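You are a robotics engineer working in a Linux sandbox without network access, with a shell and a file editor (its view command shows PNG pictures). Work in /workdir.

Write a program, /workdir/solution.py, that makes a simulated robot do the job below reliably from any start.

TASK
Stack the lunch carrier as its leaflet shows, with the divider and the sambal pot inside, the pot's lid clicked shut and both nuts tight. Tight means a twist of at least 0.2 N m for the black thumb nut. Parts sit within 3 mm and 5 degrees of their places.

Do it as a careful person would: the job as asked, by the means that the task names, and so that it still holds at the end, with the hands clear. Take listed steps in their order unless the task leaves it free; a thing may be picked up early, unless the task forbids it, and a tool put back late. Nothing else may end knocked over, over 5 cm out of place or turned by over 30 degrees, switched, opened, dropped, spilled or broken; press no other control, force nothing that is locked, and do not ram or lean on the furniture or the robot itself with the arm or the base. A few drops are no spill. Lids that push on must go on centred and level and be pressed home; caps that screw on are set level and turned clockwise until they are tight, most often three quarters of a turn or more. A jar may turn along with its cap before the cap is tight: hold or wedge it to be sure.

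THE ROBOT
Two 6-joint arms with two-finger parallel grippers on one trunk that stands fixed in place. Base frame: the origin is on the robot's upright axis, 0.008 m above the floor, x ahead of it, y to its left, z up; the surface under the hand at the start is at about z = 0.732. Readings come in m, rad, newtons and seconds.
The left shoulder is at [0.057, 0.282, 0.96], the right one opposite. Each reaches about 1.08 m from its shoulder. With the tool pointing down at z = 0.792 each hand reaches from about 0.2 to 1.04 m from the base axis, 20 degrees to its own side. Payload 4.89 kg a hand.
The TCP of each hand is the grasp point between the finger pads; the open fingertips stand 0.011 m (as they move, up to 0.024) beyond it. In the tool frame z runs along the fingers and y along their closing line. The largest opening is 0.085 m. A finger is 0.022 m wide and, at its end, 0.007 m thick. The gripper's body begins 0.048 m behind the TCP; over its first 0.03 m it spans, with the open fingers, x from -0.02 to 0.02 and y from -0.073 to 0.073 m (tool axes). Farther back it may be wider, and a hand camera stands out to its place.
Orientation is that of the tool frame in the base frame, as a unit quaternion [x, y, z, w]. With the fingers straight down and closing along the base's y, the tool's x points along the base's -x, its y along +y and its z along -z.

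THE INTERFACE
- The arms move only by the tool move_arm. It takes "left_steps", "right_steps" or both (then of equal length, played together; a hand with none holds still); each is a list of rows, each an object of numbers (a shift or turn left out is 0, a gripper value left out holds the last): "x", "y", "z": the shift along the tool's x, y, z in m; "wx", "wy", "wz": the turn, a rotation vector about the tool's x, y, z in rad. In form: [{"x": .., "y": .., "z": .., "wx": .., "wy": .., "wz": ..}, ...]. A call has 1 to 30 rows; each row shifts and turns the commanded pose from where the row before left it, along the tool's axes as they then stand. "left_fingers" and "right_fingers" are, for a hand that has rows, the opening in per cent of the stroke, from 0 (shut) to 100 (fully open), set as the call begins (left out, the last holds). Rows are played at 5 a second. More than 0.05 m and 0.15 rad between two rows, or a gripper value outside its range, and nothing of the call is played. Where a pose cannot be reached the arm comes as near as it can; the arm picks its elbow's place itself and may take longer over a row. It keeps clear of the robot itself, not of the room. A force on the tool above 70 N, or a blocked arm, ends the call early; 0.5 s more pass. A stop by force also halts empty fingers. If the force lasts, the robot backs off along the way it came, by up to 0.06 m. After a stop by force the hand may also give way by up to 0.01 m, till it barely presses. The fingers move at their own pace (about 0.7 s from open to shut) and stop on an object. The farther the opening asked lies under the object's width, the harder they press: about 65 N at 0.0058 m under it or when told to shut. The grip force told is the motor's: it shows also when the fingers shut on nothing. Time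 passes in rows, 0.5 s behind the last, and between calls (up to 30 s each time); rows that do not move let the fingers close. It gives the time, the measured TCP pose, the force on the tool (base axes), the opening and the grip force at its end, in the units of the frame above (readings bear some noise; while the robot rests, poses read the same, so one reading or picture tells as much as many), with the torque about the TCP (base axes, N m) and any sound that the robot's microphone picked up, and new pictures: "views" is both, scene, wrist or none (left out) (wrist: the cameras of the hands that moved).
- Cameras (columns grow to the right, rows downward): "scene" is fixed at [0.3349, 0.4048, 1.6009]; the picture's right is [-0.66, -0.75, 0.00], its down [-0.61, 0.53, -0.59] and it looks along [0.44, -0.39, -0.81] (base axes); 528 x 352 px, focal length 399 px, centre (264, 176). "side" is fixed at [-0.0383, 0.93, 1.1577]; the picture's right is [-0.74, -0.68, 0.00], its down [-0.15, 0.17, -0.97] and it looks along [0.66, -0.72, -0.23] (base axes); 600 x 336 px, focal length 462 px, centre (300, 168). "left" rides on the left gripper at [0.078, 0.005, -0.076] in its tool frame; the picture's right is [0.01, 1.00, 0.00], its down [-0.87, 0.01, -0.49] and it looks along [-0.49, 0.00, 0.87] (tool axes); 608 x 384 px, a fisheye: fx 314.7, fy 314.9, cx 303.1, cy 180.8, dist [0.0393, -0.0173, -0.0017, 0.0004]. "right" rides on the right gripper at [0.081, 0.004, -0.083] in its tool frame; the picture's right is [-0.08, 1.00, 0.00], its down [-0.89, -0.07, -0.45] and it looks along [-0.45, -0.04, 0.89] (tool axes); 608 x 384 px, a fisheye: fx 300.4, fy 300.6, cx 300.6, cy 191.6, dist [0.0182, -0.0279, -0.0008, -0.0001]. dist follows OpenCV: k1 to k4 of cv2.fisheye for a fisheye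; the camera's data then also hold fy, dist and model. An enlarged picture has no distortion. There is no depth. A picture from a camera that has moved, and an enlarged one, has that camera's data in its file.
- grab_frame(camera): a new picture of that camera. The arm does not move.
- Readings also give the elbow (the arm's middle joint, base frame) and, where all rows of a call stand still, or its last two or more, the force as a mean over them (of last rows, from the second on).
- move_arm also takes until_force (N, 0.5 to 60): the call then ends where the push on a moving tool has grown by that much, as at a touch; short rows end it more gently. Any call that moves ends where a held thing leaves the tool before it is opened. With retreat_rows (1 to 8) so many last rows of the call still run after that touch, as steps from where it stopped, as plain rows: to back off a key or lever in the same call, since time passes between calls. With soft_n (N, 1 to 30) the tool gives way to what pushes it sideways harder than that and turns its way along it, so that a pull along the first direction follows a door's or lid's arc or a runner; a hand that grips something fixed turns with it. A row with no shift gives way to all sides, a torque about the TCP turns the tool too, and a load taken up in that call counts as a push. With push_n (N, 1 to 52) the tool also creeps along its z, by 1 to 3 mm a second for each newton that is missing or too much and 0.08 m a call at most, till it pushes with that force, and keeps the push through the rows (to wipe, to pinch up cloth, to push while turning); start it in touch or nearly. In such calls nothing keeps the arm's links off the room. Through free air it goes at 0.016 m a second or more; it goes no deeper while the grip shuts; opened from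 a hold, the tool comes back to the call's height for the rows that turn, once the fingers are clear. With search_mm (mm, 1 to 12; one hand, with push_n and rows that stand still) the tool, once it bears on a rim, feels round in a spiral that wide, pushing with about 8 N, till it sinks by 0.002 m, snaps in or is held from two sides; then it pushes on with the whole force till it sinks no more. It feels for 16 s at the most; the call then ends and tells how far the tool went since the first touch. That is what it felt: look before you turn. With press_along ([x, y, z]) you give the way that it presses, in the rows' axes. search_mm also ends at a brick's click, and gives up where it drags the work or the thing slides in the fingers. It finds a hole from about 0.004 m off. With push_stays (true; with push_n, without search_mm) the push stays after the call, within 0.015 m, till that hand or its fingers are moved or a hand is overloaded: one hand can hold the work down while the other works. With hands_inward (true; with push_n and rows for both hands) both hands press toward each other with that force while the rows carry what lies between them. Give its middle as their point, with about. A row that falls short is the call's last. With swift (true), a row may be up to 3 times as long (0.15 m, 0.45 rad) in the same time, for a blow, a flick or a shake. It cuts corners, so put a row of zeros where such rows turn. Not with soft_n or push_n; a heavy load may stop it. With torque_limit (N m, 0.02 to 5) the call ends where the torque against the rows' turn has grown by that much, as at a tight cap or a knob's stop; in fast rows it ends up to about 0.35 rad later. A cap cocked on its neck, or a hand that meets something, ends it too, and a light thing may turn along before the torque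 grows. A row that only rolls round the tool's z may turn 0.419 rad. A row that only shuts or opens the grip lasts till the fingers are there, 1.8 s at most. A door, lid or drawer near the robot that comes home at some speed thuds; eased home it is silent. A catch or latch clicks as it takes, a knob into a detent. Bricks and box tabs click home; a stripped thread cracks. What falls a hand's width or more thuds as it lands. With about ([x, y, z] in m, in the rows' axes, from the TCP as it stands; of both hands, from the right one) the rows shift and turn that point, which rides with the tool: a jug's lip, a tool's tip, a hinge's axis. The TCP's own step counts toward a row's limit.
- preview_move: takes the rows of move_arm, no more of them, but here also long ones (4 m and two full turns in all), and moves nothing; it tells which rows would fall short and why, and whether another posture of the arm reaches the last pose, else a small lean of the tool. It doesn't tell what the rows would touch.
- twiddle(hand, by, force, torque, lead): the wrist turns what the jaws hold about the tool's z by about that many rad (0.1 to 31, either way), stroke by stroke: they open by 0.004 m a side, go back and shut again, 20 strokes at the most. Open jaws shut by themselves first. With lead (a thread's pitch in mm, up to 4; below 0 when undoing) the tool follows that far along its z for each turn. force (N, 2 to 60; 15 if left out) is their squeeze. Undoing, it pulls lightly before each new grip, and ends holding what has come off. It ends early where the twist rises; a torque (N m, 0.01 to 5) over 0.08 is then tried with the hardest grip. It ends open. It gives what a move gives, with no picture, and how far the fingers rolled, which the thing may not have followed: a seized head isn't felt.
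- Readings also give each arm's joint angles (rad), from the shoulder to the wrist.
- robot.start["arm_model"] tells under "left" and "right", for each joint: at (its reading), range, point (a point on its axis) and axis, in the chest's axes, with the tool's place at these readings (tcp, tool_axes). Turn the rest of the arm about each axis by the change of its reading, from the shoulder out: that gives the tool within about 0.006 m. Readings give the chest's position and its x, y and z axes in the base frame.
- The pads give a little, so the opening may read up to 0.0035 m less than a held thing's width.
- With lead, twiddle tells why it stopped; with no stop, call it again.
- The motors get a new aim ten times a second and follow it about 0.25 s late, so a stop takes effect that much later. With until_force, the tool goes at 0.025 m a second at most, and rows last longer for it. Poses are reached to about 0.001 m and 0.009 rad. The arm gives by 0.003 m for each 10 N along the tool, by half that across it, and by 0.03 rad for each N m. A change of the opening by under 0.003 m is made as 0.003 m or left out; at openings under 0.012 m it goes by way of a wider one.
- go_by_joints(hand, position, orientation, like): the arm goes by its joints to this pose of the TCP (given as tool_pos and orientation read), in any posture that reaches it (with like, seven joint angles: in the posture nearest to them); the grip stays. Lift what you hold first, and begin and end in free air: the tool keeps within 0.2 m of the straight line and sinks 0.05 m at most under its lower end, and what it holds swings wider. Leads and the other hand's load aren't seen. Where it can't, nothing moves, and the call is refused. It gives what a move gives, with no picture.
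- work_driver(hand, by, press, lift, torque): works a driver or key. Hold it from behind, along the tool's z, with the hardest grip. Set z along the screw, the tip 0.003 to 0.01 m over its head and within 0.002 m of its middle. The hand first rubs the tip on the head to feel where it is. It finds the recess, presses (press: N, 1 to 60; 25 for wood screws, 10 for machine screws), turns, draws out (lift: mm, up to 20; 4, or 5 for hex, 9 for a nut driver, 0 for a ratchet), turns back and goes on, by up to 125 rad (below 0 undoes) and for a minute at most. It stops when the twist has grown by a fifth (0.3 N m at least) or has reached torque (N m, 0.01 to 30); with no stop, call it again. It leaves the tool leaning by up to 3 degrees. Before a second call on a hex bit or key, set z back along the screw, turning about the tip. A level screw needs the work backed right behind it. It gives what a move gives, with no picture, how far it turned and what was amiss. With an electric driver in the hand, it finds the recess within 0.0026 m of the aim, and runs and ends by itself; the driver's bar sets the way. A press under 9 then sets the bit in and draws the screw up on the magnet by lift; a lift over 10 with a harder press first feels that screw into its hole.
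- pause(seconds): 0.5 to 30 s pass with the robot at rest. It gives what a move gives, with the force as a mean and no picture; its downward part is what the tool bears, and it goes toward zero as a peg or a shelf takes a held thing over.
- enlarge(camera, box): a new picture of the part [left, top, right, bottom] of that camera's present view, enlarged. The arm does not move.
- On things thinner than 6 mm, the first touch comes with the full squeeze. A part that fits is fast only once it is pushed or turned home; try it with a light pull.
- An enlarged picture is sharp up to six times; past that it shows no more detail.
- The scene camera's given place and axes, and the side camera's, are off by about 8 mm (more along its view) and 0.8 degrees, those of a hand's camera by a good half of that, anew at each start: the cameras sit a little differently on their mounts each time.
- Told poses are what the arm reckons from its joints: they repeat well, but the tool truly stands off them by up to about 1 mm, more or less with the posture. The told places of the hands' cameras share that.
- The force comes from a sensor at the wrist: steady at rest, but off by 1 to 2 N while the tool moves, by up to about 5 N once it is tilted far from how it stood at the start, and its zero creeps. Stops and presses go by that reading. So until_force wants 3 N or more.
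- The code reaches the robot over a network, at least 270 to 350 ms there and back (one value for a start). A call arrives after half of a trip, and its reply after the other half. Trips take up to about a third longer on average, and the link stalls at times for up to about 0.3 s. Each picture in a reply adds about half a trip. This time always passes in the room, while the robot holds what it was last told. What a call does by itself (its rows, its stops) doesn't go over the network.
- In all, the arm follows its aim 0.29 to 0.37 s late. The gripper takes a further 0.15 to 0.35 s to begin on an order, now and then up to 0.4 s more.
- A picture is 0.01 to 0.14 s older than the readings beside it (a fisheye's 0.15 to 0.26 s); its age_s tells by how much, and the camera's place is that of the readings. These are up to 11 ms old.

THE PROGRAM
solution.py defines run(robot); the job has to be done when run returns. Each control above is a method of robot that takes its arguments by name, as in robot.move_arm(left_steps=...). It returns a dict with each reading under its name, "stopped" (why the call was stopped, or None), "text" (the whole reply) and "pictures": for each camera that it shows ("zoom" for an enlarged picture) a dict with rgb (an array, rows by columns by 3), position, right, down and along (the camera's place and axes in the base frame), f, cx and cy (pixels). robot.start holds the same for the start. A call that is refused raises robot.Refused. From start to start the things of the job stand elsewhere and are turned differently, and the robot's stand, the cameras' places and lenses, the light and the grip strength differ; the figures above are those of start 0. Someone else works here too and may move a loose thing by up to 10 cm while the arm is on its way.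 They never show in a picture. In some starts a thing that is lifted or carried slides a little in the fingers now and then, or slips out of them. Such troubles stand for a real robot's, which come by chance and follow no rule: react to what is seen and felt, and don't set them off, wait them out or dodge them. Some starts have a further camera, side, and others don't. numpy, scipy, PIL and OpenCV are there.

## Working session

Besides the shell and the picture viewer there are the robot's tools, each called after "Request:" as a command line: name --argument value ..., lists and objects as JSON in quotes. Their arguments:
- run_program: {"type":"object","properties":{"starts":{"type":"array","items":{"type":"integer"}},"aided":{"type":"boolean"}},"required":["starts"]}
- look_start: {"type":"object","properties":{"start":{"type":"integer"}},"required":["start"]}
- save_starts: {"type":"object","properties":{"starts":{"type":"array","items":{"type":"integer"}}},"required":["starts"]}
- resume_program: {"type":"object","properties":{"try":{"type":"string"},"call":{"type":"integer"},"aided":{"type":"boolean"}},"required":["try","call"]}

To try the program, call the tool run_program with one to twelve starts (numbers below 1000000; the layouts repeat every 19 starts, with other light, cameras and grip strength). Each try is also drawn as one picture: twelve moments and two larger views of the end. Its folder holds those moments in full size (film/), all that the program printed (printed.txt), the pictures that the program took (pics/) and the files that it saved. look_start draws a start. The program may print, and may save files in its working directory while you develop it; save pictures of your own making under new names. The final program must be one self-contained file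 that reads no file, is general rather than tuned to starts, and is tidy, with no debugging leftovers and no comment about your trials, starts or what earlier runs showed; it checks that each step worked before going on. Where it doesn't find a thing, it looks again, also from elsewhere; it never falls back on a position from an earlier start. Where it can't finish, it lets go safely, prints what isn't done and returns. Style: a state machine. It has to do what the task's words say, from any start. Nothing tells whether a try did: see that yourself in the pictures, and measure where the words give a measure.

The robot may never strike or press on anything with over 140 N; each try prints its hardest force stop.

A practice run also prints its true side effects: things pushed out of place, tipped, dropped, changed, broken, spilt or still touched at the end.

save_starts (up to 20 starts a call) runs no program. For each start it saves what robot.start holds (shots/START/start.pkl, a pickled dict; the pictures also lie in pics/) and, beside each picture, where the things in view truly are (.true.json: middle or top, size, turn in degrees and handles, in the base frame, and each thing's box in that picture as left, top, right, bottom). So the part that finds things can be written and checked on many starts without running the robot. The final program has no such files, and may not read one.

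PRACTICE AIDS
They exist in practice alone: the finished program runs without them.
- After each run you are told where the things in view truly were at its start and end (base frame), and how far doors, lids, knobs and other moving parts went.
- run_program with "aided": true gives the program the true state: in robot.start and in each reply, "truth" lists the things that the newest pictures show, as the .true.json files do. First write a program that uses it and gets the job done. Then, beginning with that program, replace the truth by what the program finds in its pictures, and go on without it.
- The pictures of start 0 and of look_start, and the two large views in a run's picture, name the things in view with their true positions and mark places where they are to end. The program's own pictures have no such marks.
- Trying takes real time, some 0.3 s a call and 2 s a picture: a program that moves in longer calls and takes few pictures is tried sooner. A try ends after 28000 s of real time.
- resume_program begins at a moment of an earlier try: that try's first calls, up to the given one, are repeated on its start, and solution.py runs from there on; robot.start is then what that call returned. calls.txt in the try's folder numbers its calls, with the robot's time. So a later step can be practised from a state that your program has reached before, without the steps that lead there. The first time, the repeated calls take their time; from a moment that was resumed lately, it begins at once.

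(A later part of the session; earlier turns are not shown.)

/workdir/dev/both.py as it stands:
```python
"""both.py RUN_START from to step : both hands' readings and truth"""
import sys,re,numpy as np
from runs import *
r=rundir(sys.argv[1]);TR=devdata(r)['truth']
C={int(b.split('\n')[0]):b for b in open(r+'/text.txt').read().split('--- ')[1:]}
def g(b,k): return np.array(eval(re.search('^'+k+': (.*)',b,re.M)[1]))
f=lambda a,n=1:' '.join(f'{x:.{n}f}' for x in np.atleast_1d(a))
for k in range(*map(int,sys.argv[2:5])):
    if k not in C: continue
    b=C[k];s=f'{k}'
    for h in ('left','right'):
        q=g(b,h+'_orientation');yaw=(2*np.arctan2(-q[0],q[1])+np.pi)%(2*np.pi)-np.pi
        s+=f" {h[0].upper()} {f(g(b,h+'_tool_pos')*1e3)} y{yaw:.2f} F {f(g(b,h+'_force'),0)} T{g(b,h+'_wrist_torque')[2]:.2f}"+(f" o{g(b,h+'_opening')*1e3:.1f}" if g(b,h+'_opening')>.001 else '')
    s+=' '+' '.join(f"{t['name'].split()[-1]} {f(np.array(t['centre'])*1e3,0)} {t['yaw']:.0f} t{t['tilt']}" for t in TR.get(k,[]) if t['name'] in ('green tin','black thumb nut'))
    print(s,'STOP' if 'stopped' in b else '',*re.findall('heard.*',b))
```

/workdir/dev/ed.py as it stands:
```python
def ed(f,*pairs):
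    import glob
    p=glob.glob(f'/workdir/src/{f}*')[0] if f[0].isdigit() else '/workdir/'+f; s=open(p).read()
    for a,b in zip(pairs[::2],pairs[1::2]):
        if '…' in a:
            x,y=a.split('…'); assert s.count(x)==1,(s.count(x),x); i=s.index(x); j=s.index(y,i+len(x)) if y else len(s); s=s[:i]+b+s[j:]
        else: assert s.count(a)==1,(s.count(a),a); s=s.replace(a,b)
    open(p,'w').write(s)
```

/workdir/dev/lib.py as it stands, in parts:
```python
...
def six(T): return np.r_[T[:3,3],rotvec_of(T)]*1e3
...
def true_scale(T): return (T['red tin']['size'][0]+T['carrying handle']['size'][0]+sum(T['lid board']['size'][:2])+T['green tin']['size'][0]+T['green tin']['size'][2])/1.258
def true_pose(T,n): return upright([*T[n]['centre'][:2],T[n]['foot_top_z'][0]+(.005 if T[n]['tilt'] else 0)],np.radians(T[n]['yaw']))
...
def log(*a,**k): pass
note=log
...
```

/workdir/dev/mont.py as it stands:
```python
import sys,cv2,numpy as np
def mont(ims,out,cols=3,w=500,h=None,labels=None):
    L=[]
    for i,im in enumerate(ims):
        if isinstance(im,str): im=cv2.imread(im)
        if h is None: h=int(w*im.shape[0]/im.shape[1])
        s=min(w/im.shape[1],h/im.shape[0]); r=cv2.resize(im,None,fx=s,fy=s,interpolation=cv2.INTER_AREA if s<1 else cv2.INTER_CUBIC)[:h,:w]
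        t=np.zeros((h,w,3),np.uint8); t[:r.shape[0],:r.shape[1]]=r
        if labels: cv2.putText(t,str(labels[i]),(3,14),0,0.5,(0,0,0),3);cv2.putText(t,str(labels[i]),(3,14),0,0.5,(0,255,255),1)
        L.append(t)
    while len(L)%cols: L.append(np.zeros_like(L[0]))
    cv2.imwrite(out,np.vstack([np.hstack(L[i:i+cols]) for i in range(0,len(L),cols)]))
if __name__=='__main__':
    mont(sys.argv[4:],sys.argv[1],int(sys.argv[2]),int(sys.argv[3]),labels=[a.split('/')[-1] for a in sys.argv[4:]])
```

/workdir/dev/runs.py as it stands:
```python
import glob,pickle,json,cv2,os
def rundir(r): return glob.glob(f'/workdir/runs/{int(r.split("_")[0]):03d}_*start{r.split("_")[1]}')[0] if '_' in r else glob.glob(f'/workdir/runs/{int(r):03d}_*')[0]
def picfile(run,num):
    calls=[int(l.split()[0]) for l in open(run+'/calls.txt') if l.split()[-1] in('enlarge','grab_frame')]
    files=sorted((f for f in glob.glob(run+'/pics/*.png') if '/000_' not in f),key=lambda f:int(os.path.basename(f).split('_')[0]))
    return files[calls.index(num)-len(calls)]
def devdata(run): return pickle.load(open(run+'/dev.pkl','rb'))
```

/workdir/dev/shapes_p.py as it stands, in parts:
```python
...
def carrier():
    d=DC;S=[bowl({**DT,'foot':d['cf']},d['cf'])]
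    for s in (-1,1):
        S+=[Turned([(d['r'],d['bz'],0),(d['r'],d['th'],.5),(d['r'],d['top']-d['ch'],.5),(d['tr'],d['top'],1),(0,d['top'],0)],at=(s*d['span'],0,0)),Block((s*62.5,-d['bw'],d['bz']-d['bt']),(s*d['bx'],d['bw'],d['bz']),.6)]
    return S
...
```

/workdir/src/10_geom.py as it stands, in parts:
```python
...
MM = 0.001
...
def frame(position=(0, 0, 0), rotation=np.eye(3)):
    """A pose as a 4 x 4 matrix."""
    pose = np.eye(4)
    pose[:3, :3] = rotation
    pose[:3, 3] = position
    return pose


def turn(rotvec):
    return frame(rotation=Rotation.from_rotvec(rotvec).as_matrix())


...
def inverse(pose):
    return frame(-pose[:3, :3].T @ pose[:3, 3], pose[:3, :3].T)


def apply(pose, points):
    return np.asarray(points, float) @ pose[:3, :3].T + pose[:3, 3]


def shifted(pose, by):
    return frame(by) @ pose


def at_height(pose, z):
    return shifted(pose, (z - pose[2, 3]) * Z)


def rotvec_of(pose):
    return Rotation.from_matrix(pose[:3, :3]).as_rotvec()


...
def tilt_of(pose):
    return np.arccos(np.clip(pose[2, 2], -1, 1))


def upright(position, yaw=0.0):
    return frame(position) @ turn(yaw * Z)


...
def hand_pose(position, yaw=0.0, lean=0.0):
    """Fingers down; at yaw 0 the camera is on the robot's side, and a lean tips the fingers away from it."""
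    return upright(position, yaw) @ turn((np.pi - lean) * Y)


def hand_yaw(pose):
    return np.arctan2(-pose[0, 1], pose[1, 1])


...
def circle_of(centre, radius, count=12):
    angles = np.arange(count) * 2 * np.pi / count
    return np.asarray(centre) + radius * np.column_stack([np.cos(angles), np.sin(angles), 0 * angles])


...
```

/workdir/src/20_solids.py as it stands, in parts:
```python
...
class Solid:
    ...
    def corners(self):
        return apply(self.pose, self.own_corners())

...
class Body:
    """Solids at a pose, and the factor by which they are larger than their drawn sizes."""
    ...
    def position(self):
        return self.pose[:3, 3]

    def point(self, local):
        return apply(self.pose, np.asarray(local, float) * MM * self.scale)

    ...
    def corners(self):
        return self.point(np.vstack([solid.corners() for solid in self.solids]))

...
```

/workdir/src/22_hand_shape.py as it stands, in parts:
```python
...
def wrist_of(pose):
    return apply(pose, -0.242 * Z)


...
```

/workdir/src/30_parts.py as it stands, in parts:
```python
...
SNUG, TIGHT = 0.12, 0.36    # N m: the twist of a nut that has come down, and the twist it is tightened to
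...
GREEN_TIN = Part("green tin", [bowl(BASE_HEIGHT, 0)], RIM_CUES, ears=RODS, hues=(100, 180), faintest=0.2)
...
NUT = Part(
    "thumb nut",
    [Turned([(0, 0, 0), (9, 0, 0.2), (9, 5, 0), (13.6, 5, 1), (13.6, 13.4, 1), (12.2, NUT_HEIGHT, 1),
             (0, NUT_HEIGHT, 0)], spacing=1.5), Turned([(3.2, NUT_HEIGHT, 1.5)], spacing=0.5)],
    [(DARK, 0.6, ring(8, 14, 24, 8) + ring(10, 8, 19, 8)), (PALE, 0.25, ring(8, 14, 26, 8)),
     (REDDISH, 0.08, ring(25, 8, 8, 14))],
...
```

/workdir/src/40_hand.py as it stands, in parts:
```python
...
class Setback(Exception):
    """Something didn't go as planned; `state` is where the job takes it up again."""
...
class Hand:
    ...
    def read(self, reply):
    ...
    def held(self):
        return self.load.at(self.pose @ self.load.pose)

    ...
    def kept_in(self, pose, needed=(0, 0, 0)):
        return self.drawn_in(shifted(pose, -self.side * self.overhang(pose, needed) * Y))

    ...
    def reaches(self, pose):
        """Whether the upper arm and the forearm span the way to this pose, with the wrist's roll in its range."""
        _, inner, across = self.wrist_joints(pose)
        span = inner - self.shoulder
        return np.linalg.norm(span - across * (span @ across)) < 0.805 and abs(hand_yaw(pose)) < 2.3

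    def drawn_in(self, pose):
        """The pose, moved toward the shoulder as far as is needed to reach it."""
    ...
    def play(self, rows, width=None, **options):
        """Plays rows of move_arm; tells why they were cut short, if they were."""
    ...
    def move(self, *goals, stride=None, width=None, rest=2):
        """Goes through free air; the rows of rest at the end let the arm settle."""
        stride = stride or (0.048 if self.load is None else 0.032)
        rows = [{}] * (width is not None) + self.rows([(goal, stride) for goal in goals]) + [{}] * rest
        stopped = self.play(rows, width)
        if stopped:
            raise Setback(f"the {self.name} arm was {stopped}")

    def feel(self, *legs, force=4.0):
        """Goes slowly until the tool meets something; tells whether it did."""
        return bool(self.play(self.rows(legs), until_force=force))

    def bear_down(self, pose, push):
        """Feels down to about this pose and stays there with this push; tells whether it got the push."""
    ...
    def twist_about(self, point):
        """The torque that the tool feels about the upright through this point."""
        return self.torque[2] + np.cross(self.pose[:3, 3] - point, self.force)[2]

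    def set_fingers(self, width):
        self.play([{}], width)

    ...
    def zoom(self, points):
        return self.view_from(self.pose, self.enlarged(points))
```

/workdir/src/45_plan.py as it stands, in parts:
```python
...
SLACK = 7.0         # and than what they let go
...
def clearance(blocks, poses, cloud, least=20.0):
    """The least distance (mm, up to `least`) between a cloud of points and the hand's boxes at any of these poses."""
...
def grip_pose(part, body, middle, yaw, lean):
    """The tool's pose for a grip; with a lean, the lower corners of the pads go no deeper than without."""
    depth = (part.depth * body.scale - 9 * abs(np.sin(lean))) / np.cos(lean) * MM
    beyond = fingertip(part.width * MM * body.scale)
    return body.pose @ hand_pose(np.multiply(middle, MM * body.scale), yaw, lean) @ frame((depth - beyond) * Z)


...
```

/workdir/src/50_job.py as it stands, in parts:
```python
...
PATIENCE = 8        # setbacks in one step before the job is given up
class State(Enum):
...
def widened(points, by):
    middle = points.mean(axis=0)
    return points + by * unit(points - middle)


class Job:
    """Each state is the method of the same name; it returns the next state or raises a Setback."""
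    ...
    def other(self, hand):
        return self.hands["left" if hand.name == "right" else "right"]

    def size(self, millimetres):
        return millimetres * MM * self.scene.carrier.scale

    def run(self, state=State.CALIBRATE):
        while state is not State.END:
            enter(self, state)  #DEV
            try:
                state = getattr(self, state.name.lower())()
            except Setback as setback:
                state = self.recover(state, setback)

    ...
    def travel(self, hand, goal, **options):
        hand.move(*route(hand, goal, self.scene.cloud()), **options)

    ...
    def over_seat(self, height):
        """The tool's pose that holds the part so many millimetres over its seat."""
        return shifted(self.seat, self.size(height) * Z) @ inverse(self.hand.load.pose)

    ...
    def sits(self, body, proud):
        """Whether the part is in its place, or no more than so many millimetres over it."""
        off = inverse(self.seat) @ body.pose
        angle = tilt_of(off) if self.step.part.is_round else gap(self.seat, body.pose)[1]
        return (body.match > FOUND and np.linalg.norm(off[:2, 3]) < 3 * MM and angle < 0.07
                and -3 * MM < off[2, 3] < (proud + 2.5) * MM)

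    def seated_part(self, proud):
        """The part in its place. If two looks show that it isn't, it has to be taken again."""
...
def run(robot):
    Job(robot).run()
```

```bash
cd /workdir && . dev/env && python - <<'E'
from ed import ed
ed('30','SNUG, TIGHT = 0.12, 0.36    # N m: the twist of a nut that has come down, and the twist it is tightened to\n','PITCH = 1.0\nSNUG, TIGHT = 0.13, 0.42    # N m: the twist of a nut that has come down, and the twist it is tightened to\n',
'One tight nut alone would lever the lid up, so the first waits for the second.','One nut is started before the other is tightened, lest that one lever the lid up.')
ed('40','''SIDE_ROOM = {''','''def row_between(a, b):
    step = inverse(a) @ b
    return dict(zip(("x", "y", "z", "wx", "wy", "wz"), np.r_[step[:3, 3], rotvec_of(step)].round(8).tolist()))


SIDE_ROOM = {''',
'''            for a, b in zip(poses, poses[1:]):…            start = goal''','''            rows += map(row_between, poses, poses[1:])
''',
'''        self.heard = ""
''','''        self.heard = ""
        self.unloaded = self.force
''',
'''        return bool(self.play(self.rows(legs), until_force=force))
''','''        self.unloaded = self.force
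        return bool(self.play(self.rows(legs), until_force=force))
''',
'''    def bear_down(…    def twist_about''','''    def bear_down(self, push):
        """Bears with about this push on what the tool has felt; tells whether it got the push."""
        for _ in range(6):
            missing = push * Z - (self.force - self.unloaded)
            if missing[2] < 0.25 * push:
                return True
            self.move(shifted(self.pose, -missing * [0.15, 0.15, 0.4] * MM))
        return False

    def swing(self, stroke, angle, width=None):
        """Sets the fingers, then turns by this angle clockwise round the stroke's axis; tells whether it was stopped."""
        count = int(abs(angle) / (0.14 if stroke.lean else 0.41)) + 1
        rows = [{}] * (width is not None) + [row_between(stroke.start, stroke.at(angle / count))] * count
        return bool(self.play(rows, width, torque_limit=0.9))

''')
ed('45','def best_stroke(…def best_hold','''@dataclass
class Stroke:
    """A clockwise turn of the tool, from a pose, round the upright through a point."""
    start: np.ndarray
    axis: np.ndarray
    angle: float
    lean: float

    def at(self, angle):
        return frame(self.axis) @ turn(-angle * Z) @ frame(-self.axis) @ self.start

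    def moved(self, by):
        return replace(self, start=shifted(self.start, by), axis=self.axis + by)


def best_stroke(hand, nut, cloud):
    """The cost and the course of the longest, most upright stroke round a nut on its seat."""
    blocks = hand.blocks((NUT.width * nut.scale + SLACK) * MM)
    best = np.inf, None
    for lean in (0, 0.1, 0.2, 0.35, 0.5):
        poses = []
        for yaw in np.arange(2.2, -2.2, -0.075):
            pose = grip_pose(NUT, nut, 12 * Z, yaw, lean)
            free = hand.reaches(shifted(pose, 0.025 * Z)) and clearance(blocks, [pose], cloud) > 4
            poses = poses + [pose] if free else []
            if len(poses) > 6 and 2 * lean + 10 / len(poses) < best[0]:
                best = 2 * lean + 10 / len(poses), Stroke(poses[0], nut.position, 0.075 * (len(poses) - 1), lean)
    return best


''','    turning = stroke[::len(stroke) // 3] + stroke[-1:]\n','    turning = [stroke.at(angle) for angle in np.linspace(0, stroke.angle, 5)]\n')
ed('50','        self.stroke, self.hold, self.turned = [], None, 0.0\n','        self.stroke = self.hold = None\n',
'            self.stroke = []\n','            self.stroke = None\n',
'default=(0, step.hand, [], None)','default=(0, step.hand, None, None)',
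'''        around = apply(turn(…        hand.move(self.over_seat(max(height''','''        around = np.vstack([circle_of(0, 0.8 * MM, 6)[[0, 2, 4, 1, 3, 5]], circle_of(0, 1.5 * MM, 10)])
        hand.move(self.over_seat(step.entry + 9), self.over_seat(step.entry + 5))
        for aside in [np.zeros(3)] + list(around) * (step.part is NUT):
            clear = at_height(hand.pose, self.over_seat(step.entry + 3.5)[2, 3])
            self.seat = shifted(aim, aside)
            hand.feel((clear, 3 * MM), *[(self.over_seat(height), stride * MM) for height, stride in legs])
            height = (hand.held.position[2] - self.seat[2, 3]) / self.size(1)
            log("inserted", height, six(inverse(aim) @ hand.held.pose))  #DEV
            if height < step.proud + 3.5 or not hand.grips_something:
                return State.RELEASE
        note("stopped", hand.held, [hand.zoom(widened(hand.held.corners(), 20 * MM))])  #DEV
''',
'''        middle = (self.seated_part(step.proud)…    def let_up''','''        seen = self.seated_part(step.proud).position
        error = np.r_[(seen + self.seat[:3, 3])[:2] / 2, self.seat[2, 3]] - nut.position
        self.stroke, self.hold = stroke.moved(error), shifted(hold, error)
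        log("stroke", hand.name, stroke.angle, hand_yaw(stroke.start), stroke.lean, "hold", hand_yaw(hold), np.pi - tilt_of(hold))  #DEV
        self.travel(hand, hand.drawn_in(shifted(self.stroke.start, 0.035 * Z)), rest=0)
        hand.move(shifted(self.stroke.start, 0.025 * Z))
        if hand.feel((self.stroke.start, 3 * MM)):
            raise Setback("the fingers met something on the way to the nut")
        return State.STEADY

    def steady(self):
        """The other hand comes down on the green lid, so that the carrier can't turn along with the nut."""
        holder, over = self.other(self.hand), shifted(self.hold, 0.015 * Z)
        holder.move(holder.kept_in(over @ frame(-0.12 * Z), wrist_of(over)), width=0, rest=0)
        holder.move(over @ frame(-0.04 * Z), over, stride=0.02)
        if not holder.feel((shifted(self.hold, -8 * MM * Z), 3 * MM)):
            raise Setback("the steadying hand didn't find the lid")
        return State.RUN_DOWN

    def run_down(self):
        """Turns the nut stroke by stroke until it resists; one that is only to be started stays short of its seat."""
        step, stroke = self.step, self.stroke
        way = step.raised + (4 if step.twist > SNUG else -1.5)
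        for _ in range(int(2 * np.pi * way / PITCH / stroke.angle)):
            twist = self.turn_nut([stroke.angle], SNUG)
            if twist > SNUG:
                return State.TIGHTEN if twist < step.twist else State.LET_UP
        if step.twist > SNUG:
            raise Setback("the nut turns without coming down")
        return State.LET_UP

    def tighten(self):
        for _ in range(40):
            if self.turn_nut([self.stroke.angle / 4] * 4, self.step.twist) > self.step.twist:
                return State.LET_UP
        raise Setback("the nut doesn't get tight")

''',
'        hold, self.hold, self.turned = self.hold, None, 0.0\n        hand.set_fingers(self.size(NUT.width) + SLACK * MM)\n','        hold, self.hold = self.hold, None\n        if self.stroke is None:\n            hand.set_fingers(self.size(NUT.width) + SLACK * MM)\n',
'''        body = self.seated_part(step.proud if…        scene.done.append''','''        self.seated_part(step.proud if step.part is NUT and step.twist < TIGHT else 0)
''',
'''            if self.sits(body, proud):
                return body''','''            if self.sits(body, proud):
                self.step.raised = (self.step.part is NUT) * (body.position[2] - self.seat[2, 3]) / self.size(1)
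                return body''',
'''        if self.tries > PATIENCE:
            return State.GIVE_UP
        if self.hold is not None:
            self.stroke = None
''','''        self.stroke = None
        if self.tries > PATIENCE:
            return State.GIVE_UP
        if self.hold is not None:
''',
'''    # ---- states
''','''    def turn_nut(self, angles, enough):
        """One stroke, in pieces, until the twist that the nut bears at rest is enough; tells that twist."""
        hand, holder, stroke = self.hand, self.other(self.hand), self.stroke
        holder.read(hand.reply if hand.reply["time"] > holder.reply["time"] else holder.reply)
        if not holder.bear_down(16.0):
            raise Setback("the steadying hand has lost the lid")
        free, turned = hand.twist_about(stroke.axis), 0.0
        for angle in angles:
            stopped = hand.swing(stroke, angle, None if turned else 0)
            twist, turned = hand.twist_about(stroke.axis) - free, turned + angle
            log("tq", twist, turned, holder.force - holder.unloaded)  #DEV
            if stopped or not hand.grips_something:
                raise Setback("the nut has jammed or left the fingers")
            if twist > enough:
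                break
        hand.swing(stroke, -turned, self.size(NUT.width) + SLACK * MM)
        return twist

    # ---- states
''')
E
sed -i 's/\btwist = self.turn_nut/felt = self.turn_nut/; s/if twist > SNUG:/if felt > SNUG:/; s/if twist < step.twist/if felt < step.twist/; s/            twist, turned = hand/            felt, turned = hand/; s/log("tq", twist,/log("tq", felt,/; s/if twist > enough/if felt > enough/; s/        return twist$/        return felt/' src/50_job.py
cat > dev/fake.py <<'E'
"""dry run of the end phase against a crude fake robot (catches coding errors only)"""
exec(open('/workdir/dev/lib.py').read())
def enter(j,s): print(s.name,end=' ')
class Fake:
    def __init__(s):
        s.start=pickle.load(open('shots/0/start.pkl','rb'));s.r=dict(s.start);s.n=0;s.ang=0
    def move_arm(s,**k):
        s.n+=1;r=s.r=dict(s.r,stopped=None,time=s.r['time']+1)
        for h in('left','right'):
            if h+'_steps' not in k: continue
            P=frame(r[h+'_tool_pos'],Rotation.from_quat(r[h+'_orientation']).as_matrix());z=P[2,3]
            if h+'_fingers' in k: r[h+'_opening']=max(k[h+'_fingers']*.00085,.02);r[h+'_grasp_force']=50*(k[h+'_fingers']==0)
            for w in k[h+'_steps']:
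                v=np.array([w.get(a,0) for a in("x","y","z","wx","wy","wz")],float);P=P@twist(v)
                assert np.linalg.norm(v[:3])<=.05 and np.linalg.norm(v[3:])<=(.15 if v[:5].any() else .419),v
                if 'torque_limit' in k and v[5]>0: s.ang+=v[5]
            r[h+'_wrist_torque']=[0,0,max(s.ang-40,0)*.2*(r[h+'_grasp_force']>0)]
            if 'torque_limit' not in k and s.ang>41: s.ang=30
            r[h+'_force']=[0,0,r[h+'_force'][2]+(z-P[2,3])*2000*(0<z-P[2,3]<.01)]
            if 'until_force' in k and r[h+'_grasp_force']: r['stopped']='x'
            r[h+'_tool_pos']=P[:3,3];r[h+'_orientation']=Rotation.from_matrix(P[:3,:3]).as_quat()
        return r
TT=json.load(open('dev/truth.json'))
for L in sys.argv[1:]:
    T=TT[L];j=Job(Fake());sc=j.scene;sc.carrier=Body(GREEN_TIN.solids,true_pose(T,'green tin'),true_scale(T));sc.done,sc.to_do=sc.to_do[:8],sc.to_do[8:]
    def look(proud):
        j.seat=upright(sc.carrier.point(j.step.seat),0);b=Body(NUT.solids,shifted(j.seat,(.0003,0,.006*(proud>0))));b.match=.8;return b
    j.look_at_seat=look;look(0);h=j.hand;h.set_fingers(0);h.load=Body(NUT.solids,inverse(hand_pose(.03*Z)));h.move(j.over_seat(30));j.run(State.INSERT);print(j.robot.n)
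E
python dev/fake.py 8 11
```

```text
INSERT RELEASE CHECK REACH_NUT STEADY RUN_DOWN LET_UP CHECK REACH_NUT STEADY RUN_DOWN TIGHTEN LET_UP CHECK REACH_NUT STEADY RUN_DOWN TIGHTEN LET_UP CHECK FINISH 133
INSERT RELEASE CHECK REACH_NUT STEADY RUN_DOWN LET_UP CHECK REACH_NUT STEADY RUN_DOWN TIGHTEN LET_UP CHECK REACH_NUT STEADY RUN_DOWN TIGHTEN LET_UP CHECK FINISH 250
```

```bash
cd /workdir && . dev/env; ls src dev; wc -l src/*.py; cat dev/harness.py; cat dev/build.py
```

```text
dev:
DC.json
DD.json
DH.json
DL.json
DN.json
DO.json
DP.json
DT.json
base0.py
both.py
build.py
collect.py
ed.py
env
fake.py
fingers.pkl
hand0.py
harness.py
learn.py
lg
lib.py
mont.py
mounts.pkl
runs.py
shapes_p.py
show.py
sift_mounts.pkl
t_hold.py
t_load.py
t_loc.py
t_loc2.py
t_loc3.py
t_plan.py
t_spot.py
tr.py
truth.json
truth0.py
x_nut1.py
x_prev.py
x_retest.py
x_room.py

src:
10_geom.py
20_solids.py
22_hand_shape.py
25_calib.py
30_parts.py
35_find.py
40_hand.py
45_plan.py
48_scene.py
50_job.py
  185 src/10_geom.py
  257 src/20_solids.py
   52 src/22_hand_shape.py
   88 src/25_calib.py
  166 src/30_parts.py
  125 src/35_find.py
  187 src/40_hand.py
  159 src/45_plan.py
   67 src/48_scene.py
  520 src/50_job.py
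 1806 total


# ================= dev harness
import pickle, base64, time, traceback
np.set_printoptions(precision=2, suppress=True, linewidth=220)
LOG = open('log.txt', 'w'); NOTES = []; STATES = {}
def six(T): return np.r_[T[:3, 3], rotvec_of(T)] * 1e3
def fmt(a): return f'{a:.2f}' if isinstance(a, (float, np.floating)) else str(a)
def log(*a): LOG.write(f'[{SPY.n} {SPY.t:.0f}s] ' + ' '.join(map(fmt, a)) + '\n'); LOG.flush()
def note(tag, body, views, twist_of=None, **kw):
    if twist_of is not None: kw['d'] = six(twist_of)
    NOTES.append(dict(tag=tag, call=SPY.n, pose=body.pose, scale=body.scale, match=body.match, step=len(JOB.scene.done),
                      views=[(v.number, v.pose, getattr(v, 'record', None), body.outline(v)[1].astype(np.float32)) for v in views]))
    log(f'N{len(NOTES) - 1}', tag, 'm', float(body.match), body.position * 1e3, 'yaw', np.degrees(yaw_of(body.pose)), 'tilt', np.degrees(tilt_of(body.pose)), f'sc {body.scale:.4f}' if tag == 'carrier' else '', *[f'{k}={fmt(v)}' for k, v in kw.items()])
class Spy:
    def __init__(s, robot): s.r = robot; s.start = dict(robot.start); s.Refused = robot.Refused; s.n = 0; s.t = 0; s.pics = {}
    def __getattr__(s, name):
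        def call(**kw):
            s.n += 1
            try: o = getattr(s.r, name)(**kw)
            except s.Refused as e: log('REFUSED', name, e); raise
            s.t = o.get('time', s.t)
            for p in (o.get('pictures') or {}).values(): p['number'] = s.n
            if name not in ('enlarge', 'grab_frame'):
                hs = [h for h in ('left', 'right') if h + '_steps' in kw or kw.get('hand') == h]
                extra = {k: v for k, v in o.items() if not k.startswith(('left', 'right', 'chest')) and k not in ('text', 'time', 'pictures', 'truth') and v}
                log('   .', name, {k: (len(v) if k.endswith('steps') else round(v, 2) if isinstance(v, float) else v) for k, v in kw.items()},
                    *[f"{np.array(o[h + '_tool_pos']) * 1e3} F{o[h + '_force']} T{o[h + '_wrist_torque']} o{o[h + '_opening'] * 1e3:.1f} g{o[h + '_grasp_force']}" for h in hs if h + '_force' in o], str(extra or '')[:260])
                TEXT.write(f"--- {s.n}\n{o['text']}\n"); TEXT.flush()
            if o.get('truth'): TRUTH[s.n] = o['truth']
            if HOOK: HOOK(name, kw, o)
            return o
        return call
TEXT = open('text.txt', 'w'); TRUTH = {}
def snapshot(job, state):
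    sc = job.scene; B = lambda b: None if b is None else (b.pose, b.scale, b.match)
    return dict(state=state.name, done=len(sc.done), carrier=B(sc.carrier), seat=job.seat, raised=[s.raised for s in sc.done], who=[s.hand for s in sc.done + sc.to_do], target=B(job.target), stroke=job.stroke, hold=job.hold,
                guesses={p.name: [B(b) for b in bs] for p, bs in sc.guesses.items()},
                hands={n: dict(mount=h.mount, bracket=h.bracket, load=B(h.load), lens={k: v for k, v in h.lens.items() if k != 'rgb'}) for n, h in job.hands.items()},
                arm_model=SPY.start['arm_model'])
def enter(job, state):
    log('=====', state.name, job.scene.to_do[0].part.name if job.scene.to_do else '', f'cpu {time.process_time():.0f}')
    STATES.setdefault(SPY.n, snapshot(job, state))
    if STOP and STOP(job, state): raise StopIteration
def restore(S):
    SPY.start['arm_model'] = S['arm_model']
    SPY.start.update({k: v for k, v in SPY.pause(seconds=0.5).items() if k != 'pictures'})
    SPY.start['pictures'] = {n: dict(h['lens'], rgb=np.zeros((384, 608, 3), np.uint8)) for n, h in S['hands'].items()}
    job = Job(SPY); sc = job.scene; steps = sc.to_do
    for s, r in zip(steps, S.get('raised', [])): s.raised = r
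    for s, r in zip(steps, S.get('who', [])): s.hand = r
    job.stroke, job.hold = S.get('stroke', []), S.get('hold')
    sc.done, sc.to_do = steps[:S['done']], steps[S['done']:]
    def B(solids, b):
        if b is None: return None
        r = Body(solids, b[0], b[1]); r.match = b[2]; return r
    sc.carrier = B(GREEN_TIN.solids, S['carrier']); job.seat = S['seat']
    sc.guesses = {p: [B(p.solids, b) for b in S['guesses'].get(p.name, [])] for p in LARGE_FIRST}
    for n, h in S['hands'].items():
        H = job.hands[n]; H.mount, H.bracket = h['mount'], h['bracket']; H.load = B(job.step.part.solids, h['load']) if h['load'] else None
    if sc.to_do:
        job.target = B(job.step.part.solids, S.get('target'))
        if S['state'] == 'PICK': job.target = sc.guesses[job.step.part][0]
    return job, State[S['state']]
HOOK = None; RESUME = None; STOP = None; EXPERIMENT = None
def run(robot):
    global SPY, JOB
    SPY = Spy(robot)
    try:
        if RESUME:
            SPY.n = RESUME[0]; JOB, state = restore(pickle.loads(base64.b64decode(RESUME[1])))
        else: JOB, state = Job(SPY), State.CALIBRATE
        EXPERIMENT(JOB, state) if EXPERIMENT else JOB.run(state)
    except StopIteration: pass
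    except Exception: log(traceback.format_exc()); print(traceback.format_exc()[-500:])
    finally: pickle.dump(dict(notes=NOTES, states=STATES, truth=TRUTH), open('dev.pkl', 'wb'))
"""build.py final | build.py dev [extra.py] [resume RUNDIR CALL]"""
import sys,glob,pickle,base64
a=sys.argv[1:];s=''.join(open(f).read() for f in sorted(glob.glob('/workdir/src/*.py')))
if a[0]=='final': s=''.join(l for l in s.splitlines(True) if '#DEV' not in l)
else:
    s+=open('/workdir/dev/harness.py').read()
    for f in a:
        if f.endswith('.py'): s+=open(f).read()
    if 'resume' in a:
        d,c=a[a.index('resume')+1:][:2]; S=pickle.load(open(f'/workdir/runs/{d}/dev.pkl','rb'))['states'][int(c)]
        s+=f'\nRESUME=({c},{base64.b64encode(pickle.dumps(S))!r})\n'; print(S['state'],S['done'])
compile(s,'s','exec');open('/workdir/solution.py','w').write(s);print(len(s.splitlines()),'lines')
```

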